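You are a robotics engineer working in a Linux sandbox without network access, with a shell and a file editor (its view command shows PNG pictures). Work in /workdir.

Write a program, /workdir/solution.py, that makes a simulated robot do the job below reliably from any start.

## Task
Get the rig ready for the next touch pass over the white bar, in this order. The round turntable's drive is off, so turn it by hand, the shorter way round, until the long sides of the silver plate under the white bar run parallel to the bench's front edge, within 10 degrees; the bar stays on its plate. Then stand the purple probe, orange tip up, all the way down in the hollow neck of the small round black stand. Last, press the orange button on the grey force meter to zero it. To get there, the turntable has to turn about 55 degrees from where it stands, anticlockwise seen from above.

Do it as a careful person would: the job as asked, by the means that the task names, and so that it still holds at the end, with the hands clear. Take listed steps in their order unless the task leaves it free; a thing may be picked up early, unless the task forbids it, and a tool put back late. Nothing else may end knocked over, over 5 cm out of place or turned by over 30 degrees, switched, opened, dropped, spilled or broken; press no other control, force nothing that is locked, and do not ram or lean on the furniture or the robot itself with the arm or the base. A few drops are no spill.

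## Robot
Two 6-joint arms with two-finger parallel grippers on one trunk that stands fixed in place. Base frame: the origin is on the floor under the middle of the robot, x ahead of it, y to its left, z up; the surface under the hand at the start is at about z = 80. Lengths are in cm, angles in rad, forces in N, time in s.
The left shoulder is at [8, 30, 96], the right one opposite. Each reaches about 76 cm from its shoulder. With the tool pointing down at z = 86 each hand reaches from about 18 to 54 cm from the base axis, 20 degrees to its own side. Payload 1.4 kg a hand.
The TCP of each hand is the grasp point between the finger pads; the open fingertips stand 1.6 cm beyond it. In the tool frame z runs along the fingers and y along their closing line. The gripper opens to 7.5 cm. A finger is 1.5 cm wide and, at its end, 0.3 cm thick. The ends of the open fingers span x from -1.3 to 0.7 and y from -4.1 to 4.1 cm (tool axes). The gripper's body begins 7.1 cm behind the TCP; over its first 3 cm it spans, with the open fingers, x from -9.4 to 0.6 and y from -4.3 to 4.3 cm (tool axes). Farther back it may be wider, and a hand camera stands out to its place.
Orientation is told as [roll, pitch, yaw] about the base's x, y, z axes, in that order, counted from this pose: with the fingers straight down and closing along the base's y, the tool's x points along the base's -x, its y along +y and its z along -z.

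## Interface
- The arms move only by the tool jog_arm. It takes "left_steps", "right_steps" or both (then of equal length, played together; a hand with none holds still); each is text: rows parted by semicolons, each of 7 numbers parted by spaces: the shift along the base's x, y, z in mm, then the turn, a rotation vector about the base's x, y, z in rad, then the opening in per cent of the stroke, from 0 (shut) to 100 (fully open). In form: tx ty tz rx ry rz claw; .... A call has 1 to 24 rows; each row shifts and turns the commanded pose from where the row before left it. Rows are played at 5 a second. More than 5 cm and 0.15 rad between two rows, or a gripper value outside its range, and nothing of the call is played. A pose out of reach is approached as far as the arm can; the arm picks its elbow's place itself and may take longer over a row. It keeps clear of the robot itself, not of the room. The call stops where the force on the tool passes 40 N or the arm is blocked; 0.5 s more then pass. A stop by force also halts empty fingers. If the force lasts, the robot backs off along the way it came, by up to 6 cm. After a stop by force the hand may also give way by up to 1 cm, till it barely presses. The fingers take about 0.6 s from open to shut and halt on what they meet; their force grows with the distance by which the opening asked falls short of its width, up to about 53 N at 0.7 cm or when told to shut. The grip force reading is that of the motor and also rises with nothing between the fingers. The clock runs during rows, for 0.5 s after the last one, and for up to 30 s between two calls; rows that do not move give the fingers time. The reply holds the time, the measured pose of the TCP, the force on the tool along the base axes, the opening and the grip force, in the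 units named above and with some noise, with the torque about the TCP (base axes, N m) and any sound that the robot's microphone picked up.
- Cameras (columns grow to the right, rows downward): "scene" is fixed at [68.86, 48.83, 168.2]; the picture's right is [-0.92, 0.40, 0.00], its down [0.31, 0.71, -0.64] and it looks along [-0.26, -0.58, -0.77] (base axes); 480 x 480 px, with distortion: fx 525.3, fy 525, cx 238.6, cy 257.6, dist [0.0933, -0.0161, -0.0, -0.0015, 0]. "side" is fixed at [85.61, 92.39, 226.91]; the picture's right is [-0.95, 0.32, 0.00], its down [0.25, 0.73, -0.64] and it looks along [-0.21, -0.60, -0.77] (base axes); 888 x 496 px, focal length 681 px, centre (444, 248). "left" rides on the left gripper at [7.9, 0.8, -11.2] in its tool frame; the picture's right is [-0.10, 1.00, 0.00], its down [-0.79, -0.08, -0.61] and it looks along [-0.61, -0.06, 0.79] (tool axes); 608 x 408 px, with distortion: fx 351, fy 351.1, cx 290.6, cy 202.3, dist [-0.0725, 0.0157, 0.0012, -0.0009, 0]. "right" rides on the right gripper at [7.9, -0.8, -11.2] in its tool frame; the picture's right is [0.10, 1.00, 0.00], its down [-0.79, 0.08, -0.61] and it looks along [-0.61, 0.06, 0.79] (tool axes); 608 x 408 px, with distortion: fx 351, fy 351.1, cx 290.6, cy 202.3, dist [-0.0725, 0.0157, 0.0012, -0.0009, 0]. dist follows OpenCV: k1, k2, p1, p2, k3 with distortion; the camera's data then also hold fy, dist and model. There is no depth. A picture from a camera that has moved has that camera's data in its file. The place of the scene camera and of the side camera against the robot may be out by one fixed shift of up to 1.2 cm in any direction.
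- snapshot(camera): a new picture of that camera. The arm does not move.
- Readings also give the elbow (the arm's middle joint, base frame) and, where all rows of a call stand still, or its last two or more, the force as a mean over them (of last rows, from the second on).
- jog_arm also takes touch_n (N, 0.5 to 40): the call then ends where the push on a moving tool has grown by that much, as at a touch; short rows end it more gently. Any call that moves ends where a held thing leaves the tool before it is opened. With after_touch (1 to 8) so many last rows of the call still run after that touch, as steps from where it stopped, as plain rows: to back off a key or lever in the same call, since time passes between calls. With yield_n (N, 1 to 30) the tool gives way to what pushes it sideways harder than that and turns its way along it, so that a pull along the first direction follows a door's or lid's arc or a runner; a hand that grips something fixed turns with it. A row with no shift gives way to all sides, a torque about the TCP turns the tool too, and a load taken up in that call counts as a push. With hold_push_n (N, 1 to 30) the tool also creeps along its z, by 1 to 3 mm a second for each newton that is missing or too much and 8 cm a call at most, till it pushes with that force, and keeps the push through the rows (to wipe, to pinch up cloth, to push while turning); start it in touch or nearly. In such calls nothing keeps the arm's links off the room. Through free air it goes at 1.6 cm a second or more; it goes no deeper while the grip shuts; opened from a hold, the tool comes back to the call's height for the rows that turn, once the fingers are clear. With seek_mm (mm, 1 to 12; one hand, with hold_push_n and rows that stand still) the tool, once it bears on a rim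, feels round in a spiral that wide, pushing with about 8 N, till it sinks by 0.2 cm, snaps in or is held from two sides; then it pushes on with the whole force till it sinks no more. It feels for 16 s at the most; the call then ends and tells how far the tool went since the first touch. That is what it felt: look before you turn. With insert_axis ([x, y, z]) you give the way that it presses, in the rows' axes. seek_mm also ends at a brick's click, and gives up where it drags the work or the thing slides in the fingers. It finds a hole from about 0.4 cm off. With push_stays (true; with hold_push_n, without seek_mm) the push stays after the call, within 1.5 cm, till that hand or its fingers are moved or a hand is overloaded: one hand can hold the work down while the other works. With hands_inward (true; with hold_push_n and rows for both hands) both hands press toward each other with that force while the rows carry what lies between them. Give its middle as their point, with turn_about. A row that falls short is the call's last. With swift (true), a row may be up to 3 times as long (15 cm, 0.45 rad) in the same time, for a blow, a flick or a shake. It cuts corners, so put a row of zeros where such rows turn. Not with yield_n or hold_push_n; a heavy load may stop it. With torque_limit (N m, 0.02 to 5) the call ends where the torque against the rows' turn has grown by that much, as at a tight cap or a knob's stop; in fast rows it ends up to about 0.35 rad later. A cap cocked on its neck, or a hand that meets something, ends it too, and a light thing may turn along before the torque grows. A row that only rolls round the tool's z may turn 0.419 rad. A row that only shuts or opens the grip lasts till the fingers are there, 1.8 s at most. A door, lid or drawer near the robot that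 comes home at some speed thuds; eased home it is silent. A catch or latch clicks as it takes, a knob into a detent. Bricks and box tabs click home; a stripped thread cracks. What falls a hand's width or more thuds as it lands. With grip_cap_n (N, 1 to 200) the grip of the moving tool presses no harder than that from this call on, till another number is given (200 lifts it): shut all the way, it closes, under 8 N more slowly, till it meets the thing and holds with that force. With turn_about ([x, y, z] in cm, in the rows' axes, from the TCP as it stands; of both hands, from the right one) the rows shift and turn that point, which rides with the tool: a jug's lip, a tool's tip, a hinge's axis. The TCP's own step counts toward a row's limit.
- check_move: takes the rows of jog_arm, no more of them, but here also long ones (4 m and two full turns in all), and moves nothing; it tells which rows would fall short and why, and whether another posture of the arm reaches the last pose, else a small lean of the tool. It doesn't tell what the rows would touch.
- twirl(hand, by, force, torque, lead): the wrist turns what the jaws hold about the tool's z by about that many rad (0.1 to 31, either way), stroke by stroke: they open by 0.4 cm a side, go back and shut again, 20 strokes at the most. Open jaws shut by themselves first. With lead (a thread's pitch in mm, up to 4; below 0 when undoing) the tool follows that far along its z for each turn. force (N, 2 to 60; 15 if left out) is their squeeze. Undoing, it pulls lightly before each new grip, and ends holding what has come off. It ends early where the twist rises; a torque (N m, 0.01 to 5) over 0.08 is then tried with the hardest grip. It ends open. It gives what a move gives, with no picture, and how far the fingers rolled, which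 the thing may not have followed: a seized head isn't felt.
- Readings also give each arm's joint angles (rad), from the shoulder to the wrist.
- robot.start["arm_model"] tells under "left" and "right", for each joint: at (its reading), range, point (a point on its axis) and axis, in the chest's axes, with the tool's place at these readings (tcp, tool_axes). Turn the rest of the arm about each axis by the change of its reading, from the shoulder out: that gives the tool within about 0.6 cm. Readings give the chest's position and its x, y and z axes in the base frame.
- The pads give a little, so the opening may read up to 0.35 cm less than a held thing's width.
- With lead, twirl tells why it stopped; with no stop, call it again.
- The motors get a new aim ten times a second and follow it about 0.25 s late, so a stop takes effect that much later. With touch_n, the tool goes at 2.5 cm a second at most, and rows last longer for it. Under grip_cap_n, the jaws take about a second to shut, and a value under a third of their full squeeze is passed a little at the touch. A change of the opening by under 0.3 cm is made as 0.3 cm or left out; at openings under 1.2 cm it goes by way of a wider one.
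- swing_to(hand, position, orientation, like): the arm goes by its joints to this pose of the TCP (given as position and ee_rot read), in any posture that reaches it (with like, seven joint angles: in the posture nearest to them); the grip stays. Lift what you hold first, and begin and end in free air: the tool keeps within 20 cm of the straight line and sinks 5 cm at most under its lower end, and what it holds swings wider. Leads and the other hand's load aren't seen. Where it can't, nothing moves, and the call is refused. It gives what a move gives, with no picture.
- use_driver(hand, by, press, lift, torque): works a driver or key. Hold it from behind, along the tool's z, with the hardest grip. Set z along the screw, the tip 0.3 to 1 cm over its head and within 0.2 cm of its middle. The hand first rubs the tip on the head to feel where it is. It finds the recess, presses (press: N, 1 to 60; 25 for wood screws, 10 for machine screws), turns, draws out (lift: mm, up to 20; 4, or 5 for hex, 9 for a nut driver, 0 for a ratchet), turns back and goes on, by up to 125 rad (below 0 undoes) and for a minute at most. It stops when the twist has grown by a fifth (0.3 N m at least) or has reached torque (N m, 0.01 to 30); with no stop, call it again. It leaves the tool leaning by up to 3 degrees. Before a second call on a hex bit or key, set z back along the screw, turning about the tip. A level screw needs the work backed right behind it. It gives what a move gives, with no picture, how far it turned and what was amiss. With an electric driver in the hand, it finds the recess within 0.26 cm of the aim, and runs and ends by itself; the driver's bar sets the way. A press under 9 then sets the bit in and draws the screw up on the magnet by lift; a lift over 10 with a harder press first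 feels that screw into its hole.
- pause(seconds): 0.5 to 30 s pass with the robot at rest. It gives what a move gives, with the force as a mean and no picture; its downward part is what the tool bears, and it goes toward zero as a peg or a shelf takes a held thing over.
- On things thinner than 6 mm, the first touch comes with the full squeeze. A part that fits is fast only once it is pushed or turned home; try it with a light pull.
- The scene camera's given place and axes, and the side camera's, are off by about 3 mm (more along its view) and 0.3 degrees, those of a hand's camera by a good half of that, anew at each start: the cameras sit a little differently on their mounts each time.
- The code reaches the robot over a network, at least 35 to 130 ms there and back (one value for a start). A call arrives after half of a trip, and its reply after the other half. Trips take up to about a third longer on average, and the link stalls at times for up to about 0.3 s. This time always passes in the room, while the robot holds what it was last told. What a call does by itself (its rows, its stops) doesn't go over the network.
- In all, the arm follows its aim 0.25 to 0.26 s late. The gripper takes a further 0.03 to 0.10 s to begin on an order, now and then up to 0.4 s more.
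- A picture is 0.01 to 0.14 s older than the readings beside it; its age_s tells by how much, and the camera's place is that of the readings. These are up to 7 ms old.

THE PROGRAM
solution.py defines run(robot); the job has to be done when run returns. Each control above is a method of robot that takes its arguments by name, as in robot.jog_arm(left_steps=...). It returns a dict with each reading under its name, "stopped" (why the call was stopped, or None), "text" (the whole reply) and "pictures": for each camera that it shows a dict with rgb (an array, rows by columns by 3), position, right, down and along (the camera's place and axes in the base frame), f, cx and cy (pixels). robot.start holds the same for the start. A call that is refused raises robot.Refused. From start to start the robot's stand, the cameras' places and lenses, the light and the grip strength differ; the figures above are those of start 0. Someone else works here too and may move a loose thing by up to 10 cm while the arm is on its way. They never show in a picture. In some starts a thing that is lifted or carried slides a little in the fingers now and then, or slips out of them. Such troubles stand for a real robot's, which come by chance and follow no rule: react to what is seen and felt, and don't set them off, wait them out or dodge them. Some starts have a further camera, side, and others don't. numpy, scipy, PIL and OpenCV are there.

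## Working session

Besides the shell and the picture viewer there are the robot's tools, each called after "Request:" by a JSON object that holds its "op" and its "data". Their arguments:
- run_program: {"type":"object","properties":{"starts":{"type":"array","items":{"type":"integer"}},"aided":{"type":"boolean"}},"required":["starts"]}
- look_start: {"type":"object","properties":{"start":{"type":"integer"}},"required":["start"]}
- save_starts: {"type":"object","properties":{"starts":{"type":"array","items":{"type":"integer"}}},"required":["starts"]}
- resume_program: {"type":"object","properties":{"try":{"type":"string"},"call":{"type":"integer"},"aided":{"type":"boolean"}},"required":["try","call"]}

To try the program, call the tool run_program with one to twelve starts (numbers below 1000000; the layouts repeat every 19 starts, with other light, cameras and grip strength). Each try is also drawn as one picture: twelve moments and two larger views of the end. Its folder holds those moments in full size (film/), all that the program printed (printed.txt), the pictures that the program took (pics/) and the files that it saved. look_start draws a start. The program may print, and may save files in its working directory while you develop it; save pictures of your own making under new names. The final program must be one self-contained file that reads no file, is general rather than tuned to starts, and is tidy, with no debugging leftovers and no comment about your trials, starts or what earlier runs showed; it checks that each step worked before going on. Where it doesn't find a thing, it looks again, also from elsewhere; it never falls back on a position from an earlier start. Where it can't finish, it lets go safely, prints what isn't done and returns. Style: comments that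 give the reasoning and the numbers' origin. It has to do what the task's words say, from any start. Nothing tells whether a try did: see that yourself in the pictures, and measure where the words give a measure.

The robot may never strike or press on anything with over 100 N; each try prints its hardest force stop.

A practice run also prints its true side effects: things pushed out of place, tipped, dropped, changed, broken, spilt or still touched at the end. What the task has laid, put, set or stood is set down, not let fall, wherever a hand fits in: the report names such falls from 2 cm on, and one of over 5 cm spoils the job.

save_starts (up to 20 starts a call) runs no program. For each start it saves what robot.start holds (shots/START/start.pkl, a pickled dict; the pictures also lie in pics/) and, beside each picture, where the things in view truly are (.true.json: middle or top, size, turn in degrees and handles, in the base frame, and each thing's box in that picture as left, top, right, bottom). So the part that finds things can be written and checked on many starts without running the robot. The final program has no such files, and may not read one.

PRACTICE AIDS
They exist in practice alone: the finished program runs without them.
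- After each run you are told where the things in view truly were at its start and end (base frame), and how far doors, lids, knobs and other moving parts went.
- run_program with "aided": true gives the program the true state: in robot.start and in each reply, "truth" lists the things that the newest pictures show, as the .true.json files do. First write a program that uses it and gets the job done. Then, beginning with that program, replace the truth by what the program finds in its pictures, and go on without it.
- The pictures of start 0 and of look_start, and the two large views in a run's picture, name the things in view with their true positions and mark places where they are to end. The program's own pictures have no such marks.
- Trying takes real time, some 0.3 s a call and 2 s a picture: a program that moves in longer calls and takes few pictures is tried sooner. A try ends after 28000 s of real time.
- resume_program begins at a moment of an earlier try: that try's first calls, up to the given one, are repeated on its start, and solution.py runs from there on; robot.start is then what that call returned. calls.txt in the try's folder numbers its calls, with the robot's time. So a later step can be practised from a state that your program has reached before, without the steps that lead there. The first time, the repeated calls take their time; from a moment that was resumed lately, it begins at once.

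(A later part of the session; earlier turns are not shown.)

```bash
cd /workdir; python - <<'E'
from PIL import Image, ImageDraw
import glob
n=['069_right','072_right','088_right','091_right','095_right','111_right','125_right','132_right']
W=Image.new('RGB',(608*3,408*3))
for i,k in enumerate(n):
    im=Image.open(f'runs/050_start3002/pics/{k}.png').convert('RGB'); ImageDraw.Draw(im).text((5,5),k,fill='yellow')
    W.paste(im,((i%3)*608,(i//3)*408))
W.save('v/a.png')
E
cat src/p6_room.py src/p9_run.py; cat src/harness.py; cat src/mk.sh
```

```text
# ---------------------------------------------------------------- looking and getting about

HANDS = ("left", "right")


class Link:
    """The robot and its newest readings."""

    def __init__(self, robot):
        self.robot = robot
        self.clicks = 0
        self.note(robot.start)
        self.pictures = dict(robot.start["pictures"])  # good until an arm moves
        self.fixed = [name for name in ("scene", "side") if name in self.pictures]
        self.mounts = {name: relative(self.hands[name], camera_pose(self.picture(name))) for name in HANDS}

    def note(self, reading):
        self.hands = {name: Pose(np.array(reading[name + "_position"], float),
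                                 Rotation.from_euler("xyz", reading[name + "_ee_rot"]).as_matrix() @ DOWN)
                      for name in HANDS}
        self.widths = {name: reading[name + "_width"] for name in HANDS}
        self.clicks += "click" in str(reading.get("heard", ""))

    def jog(self, hand, rows):
        reading = self.robot.jog_arm(**{hand + "_steps": ";".join(rows)})
        self.note(reading)
        self.pictures = {}
        return reading["stopped"]

    def picture(self, camera):
        if camera not in self.pictures:
            self.pictures[camera] = self.robot.snapshot(camera=camera)["pictures"][camera]
        return self.pictures[camera]

    def hand_picture(self, name):
        """The arm may have crept since its last reading; the camera's place tells where to."""
        self.hands[name] = hand_for(self.mounts[name], camera_pose(self.picture(name)))
        return self.picture(name)


class Room:
    """Where things were last seen, and ways for the arms between them."""

    def __init__(self, robot):
        self.link = Link(robot)
        self.arms = [Arm(self.link, name) for name in HANDS]
        self.parked = set()
        self.table = self.stand = None
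        self.front = None  # the heading of the bench's front edge
        self.sunk_at = None  # where the probe's butt last sank below the stand's mouth
        self.probe_stands = False

    def other(self, arm):
        return self.arms[1 - self.arms.index(arm)]

    def hand_view(self, arm):
        """The hand's picture, less what its fingers and the probe in them hide."""
        picture = self.link.hand_picture(arm.name)
        hand = arm.pose
        view = View(picture, compose(hand, self.link.mounts[arm.name]), on_hand=True)
        hulls = [grid([-9.4, 1.2], [-5.5, 5.5], [-6.7, -9.5]).reshape(-1, 3)]
        half = arm.width / 2 + 0.1  # the pads give, so the opening reads small
        # A finger's corners, as (x, z, thickness), from the tip to the root.
        corners = ((0.75, 1.7, 0.3), (-1.3, 1.7, 0.3), (0.75, -4.5, 2.2), (0.75, -7.1, 2.4), (-9.4, -7.1, 2.4))
        for side in (1, -1):
            hulls.append(np.array([(x, side * (half + y), z) for x, z, thick in corners for y in (0, thick)]))
        if arm.held is not None:
            arm.held = find_held_probe(view, hand, arm.held) or arm.held
            ring = (PROBE_RADIUS + 0.05) * toward(rad(np.arange(0, 360, 20)))
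            hulls.append(arm.held.at + np.vstack([ring, ring + PROBE_LENGTH * Z]) @ arm.held.axes.T)
        for points in hulls:
            view.hide(hand.at + points @ hand.axes.T)
        return view

    def hand_look(self, arm, finder, level=UPRIGHT):
        """Find a thing with the hand's camera and correct the wrist by its tilt.

        A fit leans toward its guess, so a large correction is followed by a second fit.
        """
        for _ in range(3):
            found = finder(self.hand_view(arm))
            if found is None:
                return None
            tilt = length(found.axes[2, level])
            found = arm.learn(found, level)
            if tilt < rad(2):
                break
        return found

    def fixed_look(self, finder):
        for camera in self.link.fixed:
            picture = self.link.picture(camera)
            found = finder(View(picture, camera_pose(picture), on_hand=False))
            if found is not None:
                return found
        return None

    def locate(self, name, finder, spots, distance, level=UPRIGHT):
        """Ask the fixed cameras, again with the arms drawn back, then look with a free hand."""
        found = self.fixed_look(finder)
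        free = [arm for arm in self.arms if arm.held is None]
        if found is None and not self.parked.issuperset(free):
            for arm in free:
                self.park(arm)
            found = self.fixed_look(finder)
        for spot in spots:
            for arm in sorted(free, key=lambda arm: length(spot - arm.base)):
                if found is None and self.face(arm, spot, distance):
                    found = self.hand_look(arm, finder, level)
                    break
        if found is None:
            raise Failed(f"the {name} was not found")
        return found

    def face(self, arm, spot, distance):
        """Go to the steepest pose that has the spot in the free part of the hand's picture, if any."""
        sight = unit(np.array([-0.38, 0, 0.93]))  # in the tool frame, just past the fingertips
        for lean in rad(np.arange(10, 61, 5)):
            pose = placed(tool_axes(heading(spot - arm.base), lean), CAMERA + distance * sight, spot)
            # Until the wrist is corrected, the hand may be 3 cm from where it reads.
            if arm.ease(pose) > 0.1 and self.clearance(arm, arm.joints(pose)) > 3:
                self.travel(arm, pose)
                return True
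        return False

    def clearance(self, arm, joints, opening=None, apart_from=()):
        """The arm's least distance from things; "fingertips", "bench", "stand" and "other" can be left out."""
        balls = arm.spheres(joints, opening)[2 if "fingertips" in apart_from else 0:]
        at, radii = balls[:, :3], balls[:, 3]
        # Keep over the bench by the stand's height, since someone may have moved the stand.
        gaps = [] if "bench" in apart_from else [at[:, 2] - BENCH - STAND_TOP]

        def obstacle(sideways, top):
            gaps.append(np.hypot(np.maximum(sideways, 0), np.maximum(at[:, 2] - top, 0)))

        def post(middle, radius, top):
            obstacle(length(flat(at - middle)) - radius, top)

        if self.table is None:
            obstacle(58 - at[:, 0], DISC_TOP + RIDGE_TOP)  # the back of the bench is still unknown
        else:
            post(self.table.at, DISC_RADIUS, DISC_TOP)
            post(self.table.at - PLATE_SHIFT * self.table.axes[:, 1], np.hypot(*PLATE_HALF), DISC_TOP + RIDGE_TOP)
            # The meter and the controller flank the turntable; their knobs stand 8.5 cm high.
            offset = at - self.table.at
            obstacle(np.hypot(np.maximum(-21 - offset[:, 0], 0), np.maximum(20 - abs(offset[:, 1]), 0)), BENCH + 8.5)
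        if self.stand is not None and "stand" not in apart_from:
            post(self.stand.at, STAND_RADIUS, BENCH + BRIM_TOP)
            post(self.stand.at, NECK_RADIUS, BENCH + (WELL_FLOOR + PROBE_LENGTH if self.probe_stands else STAND_TOP))
        if "other" not in apart_from:
            other = self.other(arm)
            others = other.spheres(other.joints(other.pose))
            gaps.append(np.min(length(at[:, None] - others[:, :3]) - others[:, 3], 1))
        return np.min(np.array(gaps) - radii)

    def travel(self, arm, goal):
        """Go to a pose, the other arm out of the way."""
        if self.other(arm).held is None:
            self.park(self.other(arm))
        self.parked.discard(arm)
        self.swing(arm, goal)

    def park(self, arm):
        """Up and out beside the shoulder, clear of the bench and of the other arm."""
        if arm not in self.parked:
            self.swing(arm, Pose(np.array([34, 43 * arm.side, 98.0]), tool_axes(rad(25) * arm.side, rad(15))))
            self.parked.add(arm)

    def swing(self, arm, goal):
        """Go by the joints. A stop means that something is in the way after all, so try again higher up."""
        for margin in (2.5, 4.5, 6.5):
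            arm.relax()
            stops = self.route(arm, goal, margin)
            if all(arm.glide(lambda s: arm.pose_at(a + s * (b - a))) for a, b in zip(stops, stops[1:])):
                return
            arm.rise(3)
        raise Failed(f"the {arm.name} arm was stopped on its way")

    def route(self, arm, goal, margin):
        """Postures to pass, with the shoulder raised at both ends as far as the room needs."""
        first, last = arm.joints(arm.pose), arm.joints(goal)
        needed = min(margin, self.clearance(arm, first) - 0.3, self.clearance(arm, last) - 0.3)
        for lift in (0, 0.1, 0.2, 0.35, 0.5, 0.7):
            raised = lift * np.eye(6)[1]
            stops = [first, first - raised, last - raised, last] if lift else [first, last]
            # 0.04 rad are under 3 cm at the fingertips.
            checks = [np.linspace(a, b, int(np.abs(b - a).max() / 0.04) + 2) for a, b in zip(stops, stops[1:])]
            if all(self.clearance(arm, joints) >= needed for joints in np.vstack(checks)):
                return stops
        raise Failed(f"there is no clear way for the {arm.name} arm")


# ---------------------------------------------------------------- step 3: the meter

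def plan_press(room, button):
    """The arm and the steepest axes that reach the button, the hand clear of the standing probe."""
    options = []
    for arm, lean, skew in itertools.product(room.arms, rad(np.arange(35, 66, 5)), span(rad(31), rad(15))):
        axes = tool_axes(heading(button.at - arm.base) + skew, lean)
        pose = placed(axes, FINGERTIP, button.at)
        ease = arm.ease(shifted(pose, -2 * Z), shifted(pose, 7 * Z), backed(pose, HOVER))
        if ease > 0.01 and room.clearance(arm, arm.joints(shifted(pose, 5 * Z)), 0, ("bench", "other")) > 1.5:
            options.append((min(ease, 0.35) - 0.5 * lean - 0.1 * abs(skew), arm, axes))
    if not options:
        raise Failed("the orange button is out of reach")
    return max(options, key=lambda option: option[0])[1:]


def zero_meter(room):
    spots = [flat(room.table.at) + np.array([-14, y, BUTTON_TOP]) for y in (-30, -42, -20, 30)]  # beside the turntable
    for _ in range(4):
        button = room.locate("orange button", find_button, spots, 26, TINY)
        button = shifted(button, (BUTTON_TOP - button.at[2]) * Z)  # so small a thing's distance is uncertain
        arm, axes = plan_press(room, button)
        room.travel(arm, backed(placed(axes, FINGERTIP, button.at), HOVER))
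        arm.grip(0)
        # Its neighbours are 4.4 cm away: press only what the hand has seen from close by.
        button = find_button_near(room.hand_view(arm), button)
        if button is None:
            continue
        arm.settle(backed(placed(axes, FINGERTIP, button.at), CLOSE), 0.5, 2)
        button = find_button_near(room.hand_view(arm), button)
        clicks = room.link.clicks
        if button is not None:
            goal = placed(axes, FINGERTIP, button.at)
            arm.settle(shifted(goal, 1.5 * Z), 0.25, 3)
            arm.lower(goal, 1.8, 2.5, 0.5)  # 1.8 cm behind is about 6 N, twice what the button's spring takes
        arm.rise(7)
        if room.link.clicks > clicks:
            return
    raise Failed("the orange button did not click")


# ---------------------------------------------------------------- the job

def confirm(room):
    """The later steps passed close by the work of the earlier ones, so look at it once more."""
    for arm in room.arms:
        room.park(arm)
    if measure_table(room) > rad(10):
        raise Failed("the plate is no longer parallel to the front edge")
    if not probe_is_home(room):
        raise Failed("the probe is no longer seen in its stand")


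STEPS = [("turn the turntable", turn_table), ("stand the probe", stand_probe),
         ("zero the meter", zero_meter), ("confirm that all still holds", confirm)]


def draw_back(room):
    """Set down what is held and take both hands away."""
    for arm in room.arms:
        try:
            if arm.held is not None:
                lay_down(room, arm)
            room.park(arm)
        except (Failed, room.link.robot.Refused) as reason:
            print(f"The {arm.name} hand could not be drawn back ({reason}).")


def carry_out(room, step):
    """Every step starts with a look, so one that fails can be begun again with the arms out of the way."""
    try:
        step(room)
    except Failed:
        draw_back(room)
        step(room)


def run(robot):
    room = Room(robot)
    for index, (_, step) in enumerate(STEPS):
        try:
            carry_out(room, step)
        except Exception as reason:  # whatever it is, the hands still have to let go and draw back
            # The steps have to come in order, so the later ones stay undone too.
            print(f"Not done: {', '.join(name for name, _ in STEPS[index:])} ({reason}).")
            break
    else:
        print("Done: plate parallel to the front edge, probe in its stand, meter zeroed.")
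    draw_back(room)


# ======== DEV HARNESS ========
import pickle as _pk, time as _tm, traceback as _tb, sys as _sys
np.set_printoptions(precision=2, suppress=True, linewidth=200)
_LOG = open('log.txt', 'w'); _S = dict(n=0, truth=None, fits=[], room=None, t=0)
def _say(*a): print(*a, file=_LOG, flush=True)
def _tr(where):
    t = {x['name']: x for x in (_S['truth'] or [])}; o = ''
    if 'turntable' in t and 'drag' in where: o += ' ang %.1f' % t['turntable']['now']
    if 'drag' not in where and 'zero' not in where:
        if 'touch probe' in t and 'rubber tip' in t:
            c = np.array(t['touch probe']['centre']); d = unit(np.array(t['rubber tip']['centre']) - c); o += ' butt %s tilt %s dir %.0f' % (c - 6.4 * d, t['touch probe']['tilt'], np.degrees(heading(d)))
        if 'probe stand' in t: o += ' st %s' % t['probe stand']['centre'][:2]
    if 'tare button' in t and t['tare button']['now'] > .01: o += ' BTN %.2f' % t['tare button']['now']
    return o
_note = Link.note
def _note2(self, reading): self.reading = reading; _S['truth'] = reading.get('truth'); _note(self, reading)
Link.note = _note2
_jog = Link.jog
def _jog2(self, hand, rows):
    r = _jog(self, hand, rows); d = self.reading; _S['n'] += 1
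    tot = np.sum([[float(v) for v in x.split()] for x in rows], 0)
    st = [f.name for f in _tb.extract_stack()[:-1] if f.name not in ('play', 'glide', 'line', 'shift', '_jog2', '_jog4', 'move', '<genexpr>', 'swing')][-2:]
    arm = _S['room'].arms[hand == 'right']
    t = {x['name']: x for x in (_S['truth'] or [])}
    if ('enter' in st or 'seat' in st) and arm.held is not None and all(k in t for k in ('touch probe', 'rubber tip', 'probe stand')):
        F = about(2, heading(arm.pose.axes[:, 2])); c = np.array(t['touch probe']['centre']); b = c - 6.4 * unit(np.array(t['rubber tip']['centre']) - c)
        _say('%3d t%.0f %s %-12s cmd%s est%s true%s tilt %s%s' % (_S['n'], d['t'], hand[0], '.'.join(st), tot[:3] / 10 @ F, (compose(arm.pose, arm.held).at - _S['room'].stand.at - STAND_TOP * Z) @ F, (b - np.r_[t['probe stand']['centre'][:2], 85.5]) @ F, t['touch probe']['tilt'], ' STOP ' + r if r else ''))
        return r
    _say('%3d t%.0f %s %-20s n%-2d d%s -> %s w%.1f%s%s%s' % (_S['n'], d['t'], hand[0], '.'.join(st), len(rows), tot[:3] / 10, arm.pose.at, d[hand + '_width'], _tr('.'.join(st)), ' HEARD ' + str(d['heard']) if 'heard' in d else '', ' STOP ' + r if r else ''))
    return r
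Link.jog = _jog2
_picture = Link.picture
def _picture2(self, camera):
    new = camera not in self.pictures; p = _picture(self, camera); _S['n'] += new
    if 'tag' not in p:
        p['tag'] = '%03d_%s' % (_S['n'], camera); _pk.dump(dict(pic=p, cam=camera, read={k: x for k, x in self.reading.items() if k not in ('pictures', 'text')}), open('s%s.pkl' % p['tag'], 'wb'))
    return p
Link.picture = _picture2
_vinit = View.__init__
def _vinit2(self, picture, camera, on_hand): _vinit(self, picture, camera, on_hand); self.tag = picture.get('tag')
View.__init__ = _vinit2
_rinit = Room.__init__
def _rinit2(self, robot): _S['room'] = self; _rinit(self, robot)
Room.__init__ = _rinit2
_learn = Arm.learn
def _learn2(self, thing, level):
    r = _learn(self, thing, level); _say('    learn %s off %s -> %s' % (self.name[0], np.degrees(self.offsets[3:]).round(1), r.at)); return r
Arm.learn = _learn2
_fit = View.fit
def _fit2(self, shape, guess, slack, reach):
    m = _fit(self, shape, guess, slack, reach); _S['fits'].append((shape.__name__, m)); return m
View.fit = _fit2
_ALL = []
def _wrap(name):
    f = globals()[name]
    def g(view, *a):
        _S['fits'] = []; t = _tm.time(); r = f(view, *a); last = _S['fits'][-1][0] if _S['fits'] else None
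        fits = sorted([x for x in _S['fits'] if x[0] == last], key=lambda x: -x[1].hits); other = max([x[1] for x in _S['fits'] if x[0] != last], key=lambda m: m.hits, default=None)
        d = r if not isinstance(r, Pose) else '%s z%s x%.1f' % (r.at, r.axes[:, 2], np.degrees(heading(r.axes[:, 0])))
        _say('    %s %s: %s [%s]%s %.1fs' % (name, view.tag, d, ' '.join('%d/%d' % (m.hits, m.seen) for _, m in fits[:2]), ' stand %s %d/%d' % (other.pose.at, other.hits, other.seen) if other else '', _tm.time() - t))
        _ALL.append(dict(name=name, tag=view.tag, cam=(view.eye, view.axes), args=[tuple(x) for x in a], clear=np.packbits(view.clear), ok=r is not None, best=(fits[0][0], tuple(fits[0][1].pose), fits[0][1][1:]) if fits else None)); _pk.dump(_ALL, open('fits.pkl', 'wb'))
        return r
    globals()[name] = g
for _n in [n for n in list(globals()) if n.startswith('find_')]: _wrap(_n)
#!/bin/bash
# mk.sh [dev|extra files]: builds solution.py; with arguments those files are appended (development only)
cd /workdir/src; cat p[0-9]*.py "$@" > ../solution.py; python -m py_compile ../solution.py && rm -rf ../__pycache__ && wc -l ../solution.py
```

View /workdir/v/a.png

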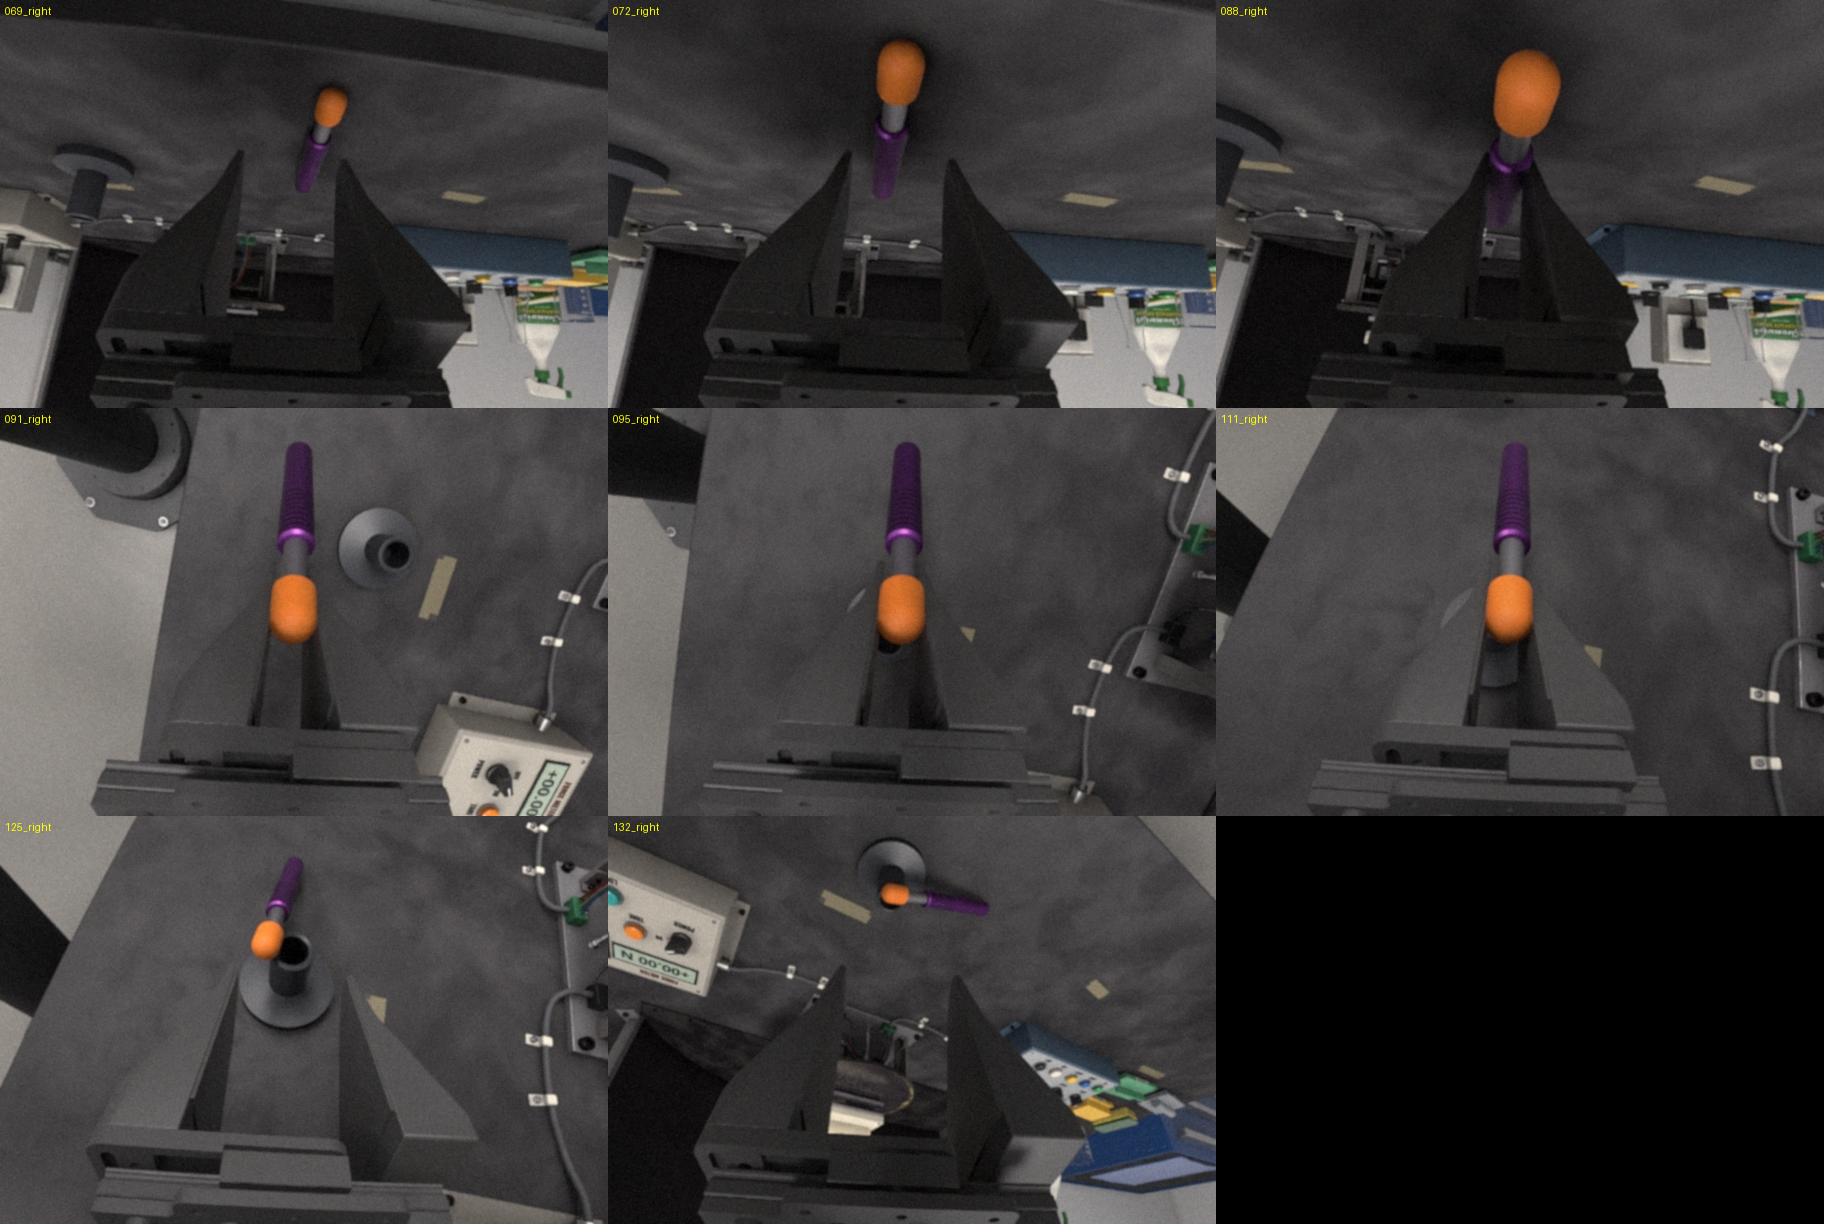

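```bash
cd /workdir; cat src/p2_shapes.py src/p3_view.py src/p4_find.py
```

```text
# ---------------------------------------------------------------- the things
# Sizes of the rig's parts, from outlines fitted to close pictures.

BENCH = 80.0  # height of the bench top, as the task gives it
DISC_TOP, DISC_RADIUS = BENCH + 11.0, 10.4
PLATE_HALF = (6.0, 3.35)  # half length and half width of the plate and the bar's slab
PLATE_SHIFT = 2.2  # the plate lies this far to one side of the disc's middle
PLATE_LOW, SLAB_TOP, RIDGE_TOP = 2.5, 4.1, 5.95  # over the disc
RIDGE_HALF = (5.2, 0.7)
PROBE_LENGTH, PROBE_RADIUS = 14.0, 0.8
PURPLE_END, TIP_START = 9.25, 11.95  # from the probe's butt
BODY_RADIUS, TIP_RADIUS = 0.71, 0.79  # as they look: colours fade just inside the true edge
# Gripped here it hangs nearly balanced, and the fingers stay 1 cm over the stand's neck.
GRIP_POINT = 7.3
STAND_RADIUS, BRIM_TOP, NECK_FOOT = 3.4, 0.95, 1.4
NECK_RADIUS, MOUTH_RADIUS, STAND_TOP, WELL_FLOOR = 1.32, 0.93, 5.5, 0.8
WELL_DEPTH = STAND_TOP - WELL_FLOOR
BUTTON_TOP, BUTTON_RADIUS, BUTTON_HEIGHT = BENCH + 5.6, 0.85, 0.5

UPRIGHT, LYING, TINY = [0, 1], [2], []  # which of a thing's own axes can be seen to be level
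GREY, CREAM, PURPLE, ORANGE = range(4)  # layers of a picture


class Outline:
    """The edges of a thing as seen from `eye`, all in the thing's own frame.

    Each edge point has a normal, square to the line of sight, a picture layer
    and a sign: 1 where the layer rises outward, -1 where it falls, 0 for either.
    """

    def __init__(self, eye):
        self.eye = eye
        self.parts = []

    def add(self, points, tangent, outward, layer, sign):
        normals = unit(np.cross(tangent, points - self.eye))
        normals *= np.where(np.sum(normals * outward, -1, keepdims=True) < 0, -1, 1)
        self.parts.append((points, normals, np.full(len(points), layer), np.full(len(points), sign)))

    def arc(self, z, radius, first, last, count, layer, sign):
        """Part of a circle round the z axis; 0 degrees faces the eye."""
        out = toward(heading(self.eye) + rad(np.linspace(first, last, count)))
        self.add(radius * out + z * Z, np.cross(Z, out), out, layer, sign)

    def flanks(self, low, high, radius, count, layer, sign):
        """The two lines where the sight grazes a cylinder round the z axis."""
        graze = np.arccos(radius / max(length(flat(self.eye)), radius))
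        for side in (1, -1):
            out = toward(heading(self.eye) + side * graze)
            self.add(radius * out + np.linspace(low, high, count)[:, None] * Z, Z, out, layer, sign)

    def end(self, z, facing, radius, count, layer, sign):
        """The half of a cylinder's end that stands against the background."""
        middle = 180 if (self.eye[2] - z) * facing > 0 else 0
        self.arc(z, radius, middle - 70, middle + 70, count, layer, sign)

    def dome(self, z, radius, count, layer, sign):
        sight = unit(self.eye - z * Z)
        across = unit(np.cross(sight, Z))
        angle = rad(np.linspace(-80, 80, count))[:, None]
        out = np.cross(across, sight) * np.cos(angle) + across * np.sin(angle)
        self.add(z * Z + radius * out, np.cross(sight, out), out, layer, sign)

    def block(self, box, neighbour, layer, sign):
        """A box's silhouette, without the parts that overlap a neighbouring box."""
        middle, half = box
        for axis, a, b in itertools.product(range(3), (1, -1), (1, -1)):
            along, first, second = np.roll(np.eye(3), -axis, 0) * [[1], [a], [b]]
            edge = middle + (first + second) * half
            if ((self.eye - edge) @ first > 0) != ((self.eye - edge) @ second > 0):
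                count = int(np.ceil(1.6 * half[axis]))
                points = edge + ((np.arange(count) * 2 + 1) / count - 1)[:, None] * along * half
                points = points[~pierces(points, self.eye - points, neighbour)]
                self.add(points, along, first + second, layer, sign)

    def arrays(self):
        return [np.concatenate(part) for part in zip(*self.parts)]


def pierces(points, directions, box):
    """Whether the endless lines through the points pass through a box."""
    middle, half = box
    cuts = [(middle + side * (half + 0.02) - points) / (directions + 1e-9) for side in (1, -1)]
    return np.minimum(*cuts).max(-1) < np.maximum(*cuts).min(-1)


def table_shape(eye):
    """Origin in the middle of the disc's top, x along the plate, y to the bare half."""
    shape = Outline(eye)
    slab, ridge = ((np.array([0, -PLATE_SHIFT, (low + top) / 2]), np.array([*half, (top - low) / 2]))
                   for half, low, top in ((PLATE_HALF, PLATE_LOW, SLAB_TOP), (RIDGE_HALF, SLAB_TOP, RIDGE_TOP)))
    shape.block(slab, ridge, CREAM, -1)
    shape.block(ridge, slab, CREAM, -1)
    # The ridge's shaded flank still shows where glare turns the disc as white as the bar.
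    near = Y if eye[1] > -PLATE_SHIFT else -Y
    crest = ridge[0] + (np.linspace(-0.85, 0.85, 8)[:, None] * X + near + Z) * ridge[1]
    shape.add(crest, X, near, GREY, 0)
    shape.arc(0, DISC_RADIUS, -120, 120, 30, GREY, 0)
    return shape.arrays()


def stand_shape(eye):
    """Origin in the middle of the foot. Walls are darker than what lies around them."""
    shape = Outline(eye)
    n = 18 if length(eye) < 45 else 6  # a point every two pixels or so
    shape.arc(0, STAND_RADIUS, -65, 65, 2 * n, GREY, 1)
    shape.arc(BRIM_TOP, STAND_RADIUS, -65, 65, 2 * n, GREY, -1)
    shape.arc(BRIM_TOP, STAND_RADIUS, 85, 140, n, GREY, 0)
    shape.arc(BRIM_TOP, STAND_RADIUS, -140, -85, n, GREY, 0)
    shape.arc(NECK_FOOT, NECK_RADIUS, -70, 70, n, GREY, 1)
    shape.flanks(NECK_FOOT + 0.3, STAND_TOP - 0.6, NECK_RADIUS, n, GREY, 1)
    shape.arc(STAND_TOP, MOUTH_RADIUS, -170, 170, 3 * n, GREY, 1)
    return shape.arrays()


def mouth_shape(eye):
    """The stand from right above. Its flanks are left out: the fingers' edges would pass for them."""
    shape = Outline(eye)
    shape.arc(0, STAND_RADIUS, -65, 65, 36, GREY, 1)
    shape.arc(BRIM_TOP, STAND_RADIUS, -65, 65, 36, GREY, -1)
    shape.arc(BRIM_TOP, STAND_RADIUS, 85, 275, 52, GREY, 0)
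    shape.arc(NECK_FOOT, NECK_RADIUS, -70, 70, 18, GREY, 1)
    shape.arc(STAND_TOP, MOUTH_RADIUS, -170, 170, 54, GREY, 1)
    return shape.arrays()


def neck_shape(eye):
    """What shows of the stand between the fingers while the probe fills its mouth."""
    shape = Outline(eye)
    shape.arc(BRIM_TOP, STAND_RADIUS, -45, 45, 31, GREY, -1)
    shape.arc(NECK_FOOT, NECK_RADIUS, -60, 60, 21, GREY, 1)
    return shape.arrays()


def probe_shape(eye, sunk=0):
    """Origin in the butt, z toward the orange tip; the first `sunk` cm are hidden."""
    shape = Outline(eye)
    shape.flanks(sunk + 0.4, PURPLE_END - 0.3, BODY_RADIUS, 14, PURPLE, -1)
    if not sunk:
        shape.end(0, -1, BODY_RADIUS, 9, PURPLE, -1)
    shape.end(TIP_START, -1, TIP_RADIUS, 7, ORANGE, -1)
    shape.flanks(TIP_START + 0.2, PROBE_LENGTH - TIP_RADIUS, TIP_RADIUS, 4, ORANGE, -1)
    shape.dome(PROBE_LENGTH - TIP_RADIUS, TIP_RADIUS, 9, ORANGE, -1)
    return shape.arrays()


def seated_probe_shape(eye):
    return probe_shape(eye, sunk=WELL_DEPTH)


def button_shape(eye):
    """Origin in the middle of the button's top."""
    shape = Outline(eye)
    shape.end(0, 1, BUTTON_RADIUS, 12, ORANGE, -1)
    shape.end(-BUTTON_HEIGHT, -1, BUTTON_RADIUS, 12, ORANGE, -1)
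    shape.flanks(-0.8 * BUTTON_HEIGHT, -0.2 * BUTTON_HEIGHT, BUTTON_RADIUS, 3, ORANGE, -1)
    return shape.arrays()


# ---------------------------------------------------------------- pictures

Match = namedtuple("Match", "pose hits seen total")  # edge points found, in view, in all


def camera_pose(picture):
    u, _, vt = np.linalg.svd(np.column_stack([picture[k] for k in ("right", "down", "along")]))
    return Pose(np.array(picture["position"], float), u @ vt)  # the given axes are rounded, so square them up


class View:
    """One picture and its camera."""

    def __init__(self, picture, camera, on_hand):
        self.eye, self.axes = camera
        self.on_hand = on_hand
        self.focal = np.array([picture["f"], picture.get("fy", picture["f"])], float)
        self.centre = np.array([picture["cx"], picture["cy"]], float)
        self.dist = np.array(picture.get("dist", np.zeros(5)), float)
        self.rgb = cv2.GaussianBlur(np.asarray(picture["rgb"], np.float32), (0, 0), 0.7)
        r, g, b = np.moveaxis(self.rgb, -1, 0)
        # Logarithms give edges in the shade as much weight as bright ones.
        grey = 60 * np.log((r + g + b) / 3 + 8)
        purple = 120 * np.log(((r + b) / 2 + 20) / (g + 20))
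        self.layers = np.stack([grey, grey + 0.6 * (r - b), purple, r - b])
        self.clear = np.zeros(r.shape, np.uint8)
        self.clear[3:-3, 3:-3] = 1

    def hide(self, points):
        """Leave out what lies behind the hull of these points."""
        cv2.fillConvexPoly(self.clear, cv2.convexHull(np.round(self.project(points)).astype(np.int32)), 0)

    def project(self, points):
        local = (points - self.eye) @ self.axes
        depth = np.maximum(local[..., 2], 1e-3)
        # Far outside the picture the lens model means nothing, so hold it there.
        x, y = (np.clip(local[..., i] / depth, -1.6, 1.6) for i in (0, 1))
        k1, k2, p1, p2, k3 = self.dist
        r2 = x * x + y * y
        gain = 1 + r2 * (k1 + r2 * (k2 + r2 * k3))
        bent = np.stack([x * gain + 2 * p1 * x * y + p2 * (r2 + 2 * x * x),
                         y * gain + 2 * p2 * x * y + p1 * (r2 + 2 * y * y)], -1)
        return bent * self.focal + self.centre

    def ray(self, pixels):
        matrix = np.vstack([np.column_stack([np.diag(self.focal), self.centre]), Z])
        plain = cv2.undistortPoints(np.reshape(pixels, (-1, 1, 2)).astype(float), matrix, self.dist)
        rays = np.column_stack([plain[:, 0], np.ones(len(plain))]) @ self.axes.T
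        return unit(rays).reshape(np.shape(pixels)[:-1] + (3,))

    def at_height(self, pixels, z):
        rays = self.ray(pixels)
        return self.eye + rays * ((z - self.eye[2]) / np.minimum(rays[..., 2:], -1e-3))

    def shows(self, points):
        u, v = np.moveaxis(np.round(self.project(points)).astype(int), -1, 0)
        rows, columns = self.clear.shape
        return self.clear[np.clip(v, 0, rows - 1), np.clip(u, 0, columns - 1)] > 0

    def sample(self, points, layers):
        u, v = np.moveaxis(self.project(points), -1, 0)
        return map_coordinates(self.layers, [layers + 0 * u, v, u], order=1, mode="nearest")

    def edges(self, shape, pose):
        """A shape's outline in the base frame; the normals are one pixel long."""
        points, normals, layers, signs = shape((self.eye - pose.at) @ pose.axes)
        points = pose.at + points @ pose.axes.T
        pixel = np.maximum((points - self.eye) @ self.axes[:, 2:], 1) / self.focal[0]
        return points, normals @ pose.axes.T * pixel, layers, signs

    def pixel(self, at):
        """The size in cm of a pixel at that place."""
        return length(at - self.eye) / self.focal[0]

    def sweep(self, shape, places, axes, reach, enough):
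        """How well a shape fits at each place: 1 where each edge steps by `enough`.

        The picture is read `reach` cm to either side of each edge.
        """
        scores = np.zeros(places.shape[:-1])
        if not scores.size:
            return scores
        # An outline hardly changes within a few degrees of view, so share it.
        cell = 0.25 * length(places - self.eye).min()
        cells = np.round(places / cell) @ [1e4, 1e2, 1]
        for index in np.unique(cells):
            group = places[cells == index]
            anchor = group.mean(0)
            edges = self.edges(shape, Pose(anchor, axes))
            points, normals, layers, signs = (part[::len(part) // 100 + 1] for part in edges)
            points = points + (group - anchor)[:, None]
            normals = normals * max(1.3, reach / self.pixel(anchor))
            step = self.sample(points + normals, layers) - self.sample(points - normals, layers)
            # An edge of either sign also answers to grain, so it starts from below zero.
            vote = np.where(signs == 0, np.abs(step) / enough - 0.3, step * signs / enough)
            scores[cells == index] = np.mean(np.clip(vote, -1, 1) * self.shows(points), -1)
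        return scores

    def fit(self, shape, guess, slack, reach):
        """Pull a shape's outline onto the picture's edges.

        `slack` says how far the guess may be out, along and about the base's
        axes. Edges are sought within `reach` cm at first, then ever nearer.
        """
        pose, stiffness = guess, np.asarray(slack, float) ** -2
        for width in np.geomspace(np.clip(reach / self.pixel(guess.at), 3, 20), 2.5, 7):
            points, normals, layers, signs = self.edges(shape, pose)
            offset, strength = self.nearest_edges(points, normals, layers, signs, width)
            seen = self.shows(points)
            trust = np.clip((strength - 3) / 6, 0, 1) * seen  # grain makes steps of about 3
            slope = normals / np.sum(normals ** 2, -1, keepdims=True)
            slope = np.column_stack([slope, np.cross(points - pose.at, slope)])
            pull = stiffness * np.r_[guess.at - pose.at, turn_between(pose.axes, guess.axes)]
            move = np.zeros(6)
            for scale in np.maximum(width / np.arange(1, 6), 0.6):
                weight = trust / (1 + ((offset - slope @ move) / scale) ** 2) ** 2 / max(0.7, width / 4) ** 2
                move = np.linalg.solve(slope.T @ (weight[:, None] * slope) + np.diag(stiffness),
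                                       slope.T @ (weight * offset) + pull)
            pose = Pose(pose.at + move[:3], turn(move[3:]) @ pose.axes)
        hits = (trust > 0.3) & (np.abs(offset - slope @ move) < 1)
        return Match(pose, hits.sum(), seen.sum(), len(seen))

    def nearest_edges(self, points, normals, layers, signs, width):
        """Offset in pixels and height of the best step along each normal."""
        ticks = span(width + 1, 0.5)
        along = np.cross(unit(points - self.eye), normals)
        line = points[:, None] + ticks[:, None] * normals[:, None]
        profile = np.mean([self.sample(line + k * along[:, None], layers[:, None]) for k in (-1.5, 0, 1.5)], 0)
        step, ticks = profile[:, 4:] - profile[:, :-4], ticks[2:-2]
        step = np.where(signs[:, None] == 0, np.abs(step), step * signs[:, None])
        best = np.argmax(step * (1 - 0.4 * (ticks / width) ** 2), 1)
        inner = np.clip(best, 1, len(ticks) - 2)
        a, b, c = (step[np.arange(len(step)), inner + k] for k in (-1, 0, 1))
        between = np.clip(0.5 * (a - c) / np.minimum(a - 2 * b + c, -1e-6), -1, 1)
        return ticks[inner] + 0.5 * between, np.where(best == inner, b, 0)

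    def patches(self, hue_from, hue_to, saturation):
        """The pixel sets of one colour, largest first; hues are in degrees."""
        hue, sat, value = np.moveaxis(cv2.cvtColor(self.rgb, cv2.COLOR_RGB2HSV), -1, 0)
        mask = (hue > hue_from) & (hue < hue_to) & (sat > saturation) & (sat * value > 18) & (self.clear > 0)
        count, labels, stats, _ = cv2.connectedComponentsWithStats(mask.astype(np.uint8))
        order = sorted(range(1, count), key=lambda i: -stats[i, cv2.CC_STAT_AREA])
        return [np.argwhere(labels == i)[:, ::-1] for i in order[:25] if stats[i, cv2.CC_STAT_AREA] >= 6]


def peaks(scores, count):
    """Indices of the highest local maxima."""
    tops = np.argwhere(scores == maximum_filter(scores, 5))
    return [tuple(i) for i in tops[np.argsort(-scores[tuple(tops.T)])[:count]]]


# ---------------------------------------------------------------- finding things
# Each finder gives a pose, or None where too little of the outline is there.

HAND_SLACK = [1.5, 1.5, 1.5, rad(4), rad(4), rad(4)]  # a hand camera is 2 to 6 degrees off
FIXED_SLACK = [1.5, 1.5, 0.5, rad(0.3), rad(0.3), rad(10)]  # a fixed one only 0.3 degrees


def best_fit(view, shape, guesses, reach, share, slack=None, in_view=0.6):
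    """The best of the fitted guesses, if that share of its edges in view is found.

    Where less than `in_view` of the outline shows, the share is taken of that much.
    """
    slack = slack or (HAND_SLACK if view.on_hand else FIXED_SLACK)
    matches = [view.fit(shape, guess, slack, reach) for guess in guesses]
    sound = [m for m in matches if m.hits >= share * max(m.seen, in_view * m.total)]
    return max(sound, key=lambda m: m.hits).pose if sound else None


def likely_poses(view, shape, places, axes, count, reach, enough):
    """The few places of a grid where the shape fits best, as guesses to fit from."""
    scores = view.sweep(shape, places, axes, reach, enough)
    return [Pose(places[i], axes) for i in peaks(scores, count)]


def heights(view):
    """A hand camera's tilt error makes things seem up to 3 cm high or low."""
    return span(3, 1.5) if view.on_hand else np.zeros(1)


def find_table(view):
    guesses = []
    angles = np.arange(0, 2 * np.pi, rad(10))
    for height in DISC_TOP + heights(view):
        slabs = grid(np.arange(45, 100), np.arange(-45, 45), [height])[:, :, 0]
        # The bar's slab is white, so try only the bright places.
        grey = view.sample(slabs + SLAB_TOP * Z, GREY) * view.shows(slabs + SLAB_TOP * Z)
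        bright = (maximum_filter(grey, 3) > grey.max() - 25) & (grey > 0)
        scores = np.zeros(bright.shape + angles.shape)
        for i, angle in enumerate(angles):
            axes = about(2, angle)
            middles = slabs[bright] + PLATE_SHIFT * axes[:, 1]
            scores[bright, i] = view.sweep(table_shape, middles, axes, 0.6, 25)
        guesses += [Pose(slabs[i, j] + PLATE_SHIFT * toward(angles[k] + np.pi / 2), about(2, angles[k]))
                    for i, j, k in peaks(scores, 6)]
    return best_fit(view, table_shape, guesses, 1.0, 0.62)


def find_turned_table(view, table):
    """For a fixed camera, once the disc has been turned about its known middle."""
    places = table.at + grid(span(1.6, 0.8), span(1.6, 0.8), [0])[:, :, 0]
    axes = [about(2, heading(table.axes[:, 0]) + angle) for angle in span(rad(81), rad(5))]
    scores = np.stack([view.sweep(table_shape, places, a, 0.5, 25) for a in axes], -1)
    guesses = [Pose(places[i, j], axes[k]) for i, j, k in peaks(scores, 3)]
    return best_fit(view, table_shape, guesses, 0.8, 0.62)


def find_table_near(view, table):
    """For a hand camera: 10 degrees of error shift the table by 8 cm, but hardly turn it."""
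    across = axes_along(table.at - view.eye, Z)
    places = table.at + grid(span(8, 0.5), span(8, 0.5), span(3, 1.5)) @ across.T
    return best_fit(view, table_shape, likely_poses(view, table_shape, places, table.axes, 5, 0.3, 25), 1.0, 0.62)


def find_front_edge(view):
    """The heading of the bench's front edge: a long line with lighter floor before it."""
    angles = np.pi / 2 + span(rad(25), rad(0.5))
    along, across = toward(angles)[:, None, None], toward(angles - np.pi / 2)[:, None, None]
    points = (np.arange(18, 45, 0.4)[:, None] * X + BENCH * Z)[:, None] + span(55, 2)[:, None] * along
    step = view.sample(points - 0.5 * across, GREY) - view.sample(points + 0.5 * across, GREY)
    votes = np.sum(np.clip(step / 20, -1, 1) * view.shows(points), -1).max(1)
    return angles[np.argmax(votes)] if votes.max() > 15 else None  # 15 votes are 30 cm of edge


def find_stand(view):
    guesses = []
    for height in BENCH + heights(view):
        places = grid(np.arange(25, 75, 0.35), np.arange(-55, 55, 0.35), [height])[:, :, 0]
        # A hand is only asked about what lies within half a metre of it.
        tried = view.shows(places + STAND_TOP * Z) & (length(places - view.eye) < (50 if view.on_hand else np.inf))
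        scores = np.zeros(tried.shape)
        scores[tried] = view.sweep(stand_shape, places[tried], np.eye(3), 0.22, 14)
        guesses += [Pose(places[i], np.eye(3)) for i in peaks(scores, 3 if view.on_hand else 6)]
    # From afar the outline has fewer points, and chance alone finds half of them.
    return best_fit(view, stand_shape, guesses, 0.5, 0.5 if view.on_hand else 0.68)


def find_mouth(view, stand):
    """The stand through the gap between the fingers, within 1 cm of where it was seen from aside."""
    view.clear = cv2.erode(view.clear, np.ones((5, 5), np.uint8))  # keep off the fingers' own edges
    places = stand.at + grid(span(1.05, 0.1), span(1.05, 0.1), span(0.35, 0.3))
    guesses = likely_poses(view, mouth_shape, places, stand.axes, 3, 0.1, 14)
    return best_fit(view, mouth_shape, guesses, 0.2, 0.6, [0.5, 0.5, 0.3, rad(0.5), rad(0.5), rad(0.5)], 0.2)


def find_neck(view, stand):
    """The stand through the gap between the fingers, within 0.6 cm of where it should be."""
    places = stand.at + grid(span(0.65, 0.1), span(0.65, 0.1), span(0.65, 0.3))
    guesses = likely_poses(view, neck_shape, places, stand.axes, 2, 0.1, 14)
    # A stand that is a neck's width off still matches half of the points.
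    return best_fit(view, neck_shape, guesses, 0.1, 0.65, [0.2, 0.2, 0.2, rad(0.5), rad(0.5), rad(0.5)])


def orange_patches(view):
    """Glare can wash orange out to a saturation of 0.3; tape and yellow parts have hues over 40."""
    return view.patches(8, 36, 0.28)


def find_lying_probe(view):
    """A purple patch and an orange one, a probe's length apart, give the guesses."""
    guesses = []
    for level in BENCH + PROBE_RADIUS + heights(view):
        tips = [view.at_height(patch.mean(0), level) for patch in orange_patches(view)]
        for patch in view.patches(255, 325, 0.3)[:3]:
            body = view.at_height(patch, level).mean(0)
            for tip in tips:
                if 4 < length(tip - body) < 14:
                    along = unit(tip - body)
                    guesses.append(Pose(tip - along * (PROBE_LENGTH + TIP_START) / 2, axes_along(along, Z)))
    return best_fit(view, probe_shape, guesses, 0.8, 0.55)


def find_held_probe(view, hand, held):
    """Its pose in the tool frame; between flat pads it can only slide or swing in their plane."""
    slack = [1, 1, 1, 0.1, 0.1, 0.1]
    probe = best_fit(view, probe_shape, [compose(hand, held)], 0.3, 0.75, slack)
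    if probe is None:
        grip = held.at + length(held.at) * held.axes[:, 2]
        slides = grid(span(1, 0.25), [0], span(3.5, 0.25))[:, 0] @ (hand.axes @ held.axes).T
        guesses = []
        for angle in span(rad(41), rad(5)):
            axes = about(1, angle) @ held.axes
            start = compose(hand, Pose(grip - length(held.at) * axes[:, 2], axes))
            # Seen end-on the outline shrinks to a ring, which any orange blob would fit.
            if abs(unit(view.eye - start.at) @ start.axes[:, 2]) < np.cos(rad(8)):
                guesses += likely_poses(view, probe_shape, start.at + slides, start.axes, 1, 0.15, 20)
        probe = best_fit(view, probe_shape, guesses, 0.3, 0.55, slack)
    if probe is None:
        return None
    probe = relative(hand, probe)
    return Pose(probe.at, axes_along(probe.axes[:, 2], held.axes[:, 0]))


def find_seated_probe(view, stand):
    """The probe upright on the floor of the neck; the stand is sought within 3 cm of its last place."""
    places = stand.at + grid(span(3, 0.25), span(3, 0.25), [0])[:, :, 0]
    # The probe hides the mouth and part of the foot, so half of the outline will do.
    stand = best_fit(view, stand_shape, likely_poses(view, stand_shape, places, stand.axes, 3, 0.22, 14), 0.5, 0.45)
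    if stand is None:
        return None
    places = stand.at + grid(span(0.3, 0.3), span(0.3, 0.3), np.arange(WELL_FLOOR, STAND_TOP, 0.3)) @ stand.axes.T
    guesses = likely_poses(view, seated_probe_shape, places, stand.axes, 2, 0.2, 20)
    probe = best_fit(view, seated_probe_shape, guesses, 0.4, 0.55, [0.3, 0.3, 1.5, rad(3), rad(3), rad(3)])
    return probe if probe and relative(stand, probe).at[2] < WELL_FLOOR + 1.0 else None


def find_button(view):
    """Of the orange things, the button is the round one with a teal button 4.4 cm from it."""
    guesses = []
    marks = [view.at_height(patch.mean(0), BUTTON_TOP) for patch in view.patches(160, 200, 0.3)]
    for patch, height in itertools.product(orange_patches(view), BUTTON_TOP + heights(view)):
        spot = view.at_height(patch.mean(0), BUTTON_TOP)
        # Pens and the like have these colours too, so ask no farther than the arms reach.
        if length(flat(spot)) < 100 and any(2.5 < length(spot - mark) < 6.5 for mark in marks):
            middle = view.at_height(patch.mean(0), height - BUTTON_HEIGHT / 2)
            guesses.append(Pose(middle + BUTTON_HEIGHT / 2 * Z, np.eye(3)))
    return best_fit(view, button_shape, guesses, 0.4, 0.55)


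def find_button_near(view, button):
    """Close up the teal button may be out of the picture; the size gives the distance."""
    guesses = []
    for patch in orange_patches(view):
        middle = view.eye + view.ray(patch.mean(0)) * length(button.at - view.eye)
        if length(middle - button.at) < 8:  # 10 degrees of error at the wrist
            guesses.append(Pose(middle + BUTTON_HEIGHT / 2 * Z, np.eye(3)))
    return best_fit(view, button_shape, guesses, 0.4, 0.7)
```

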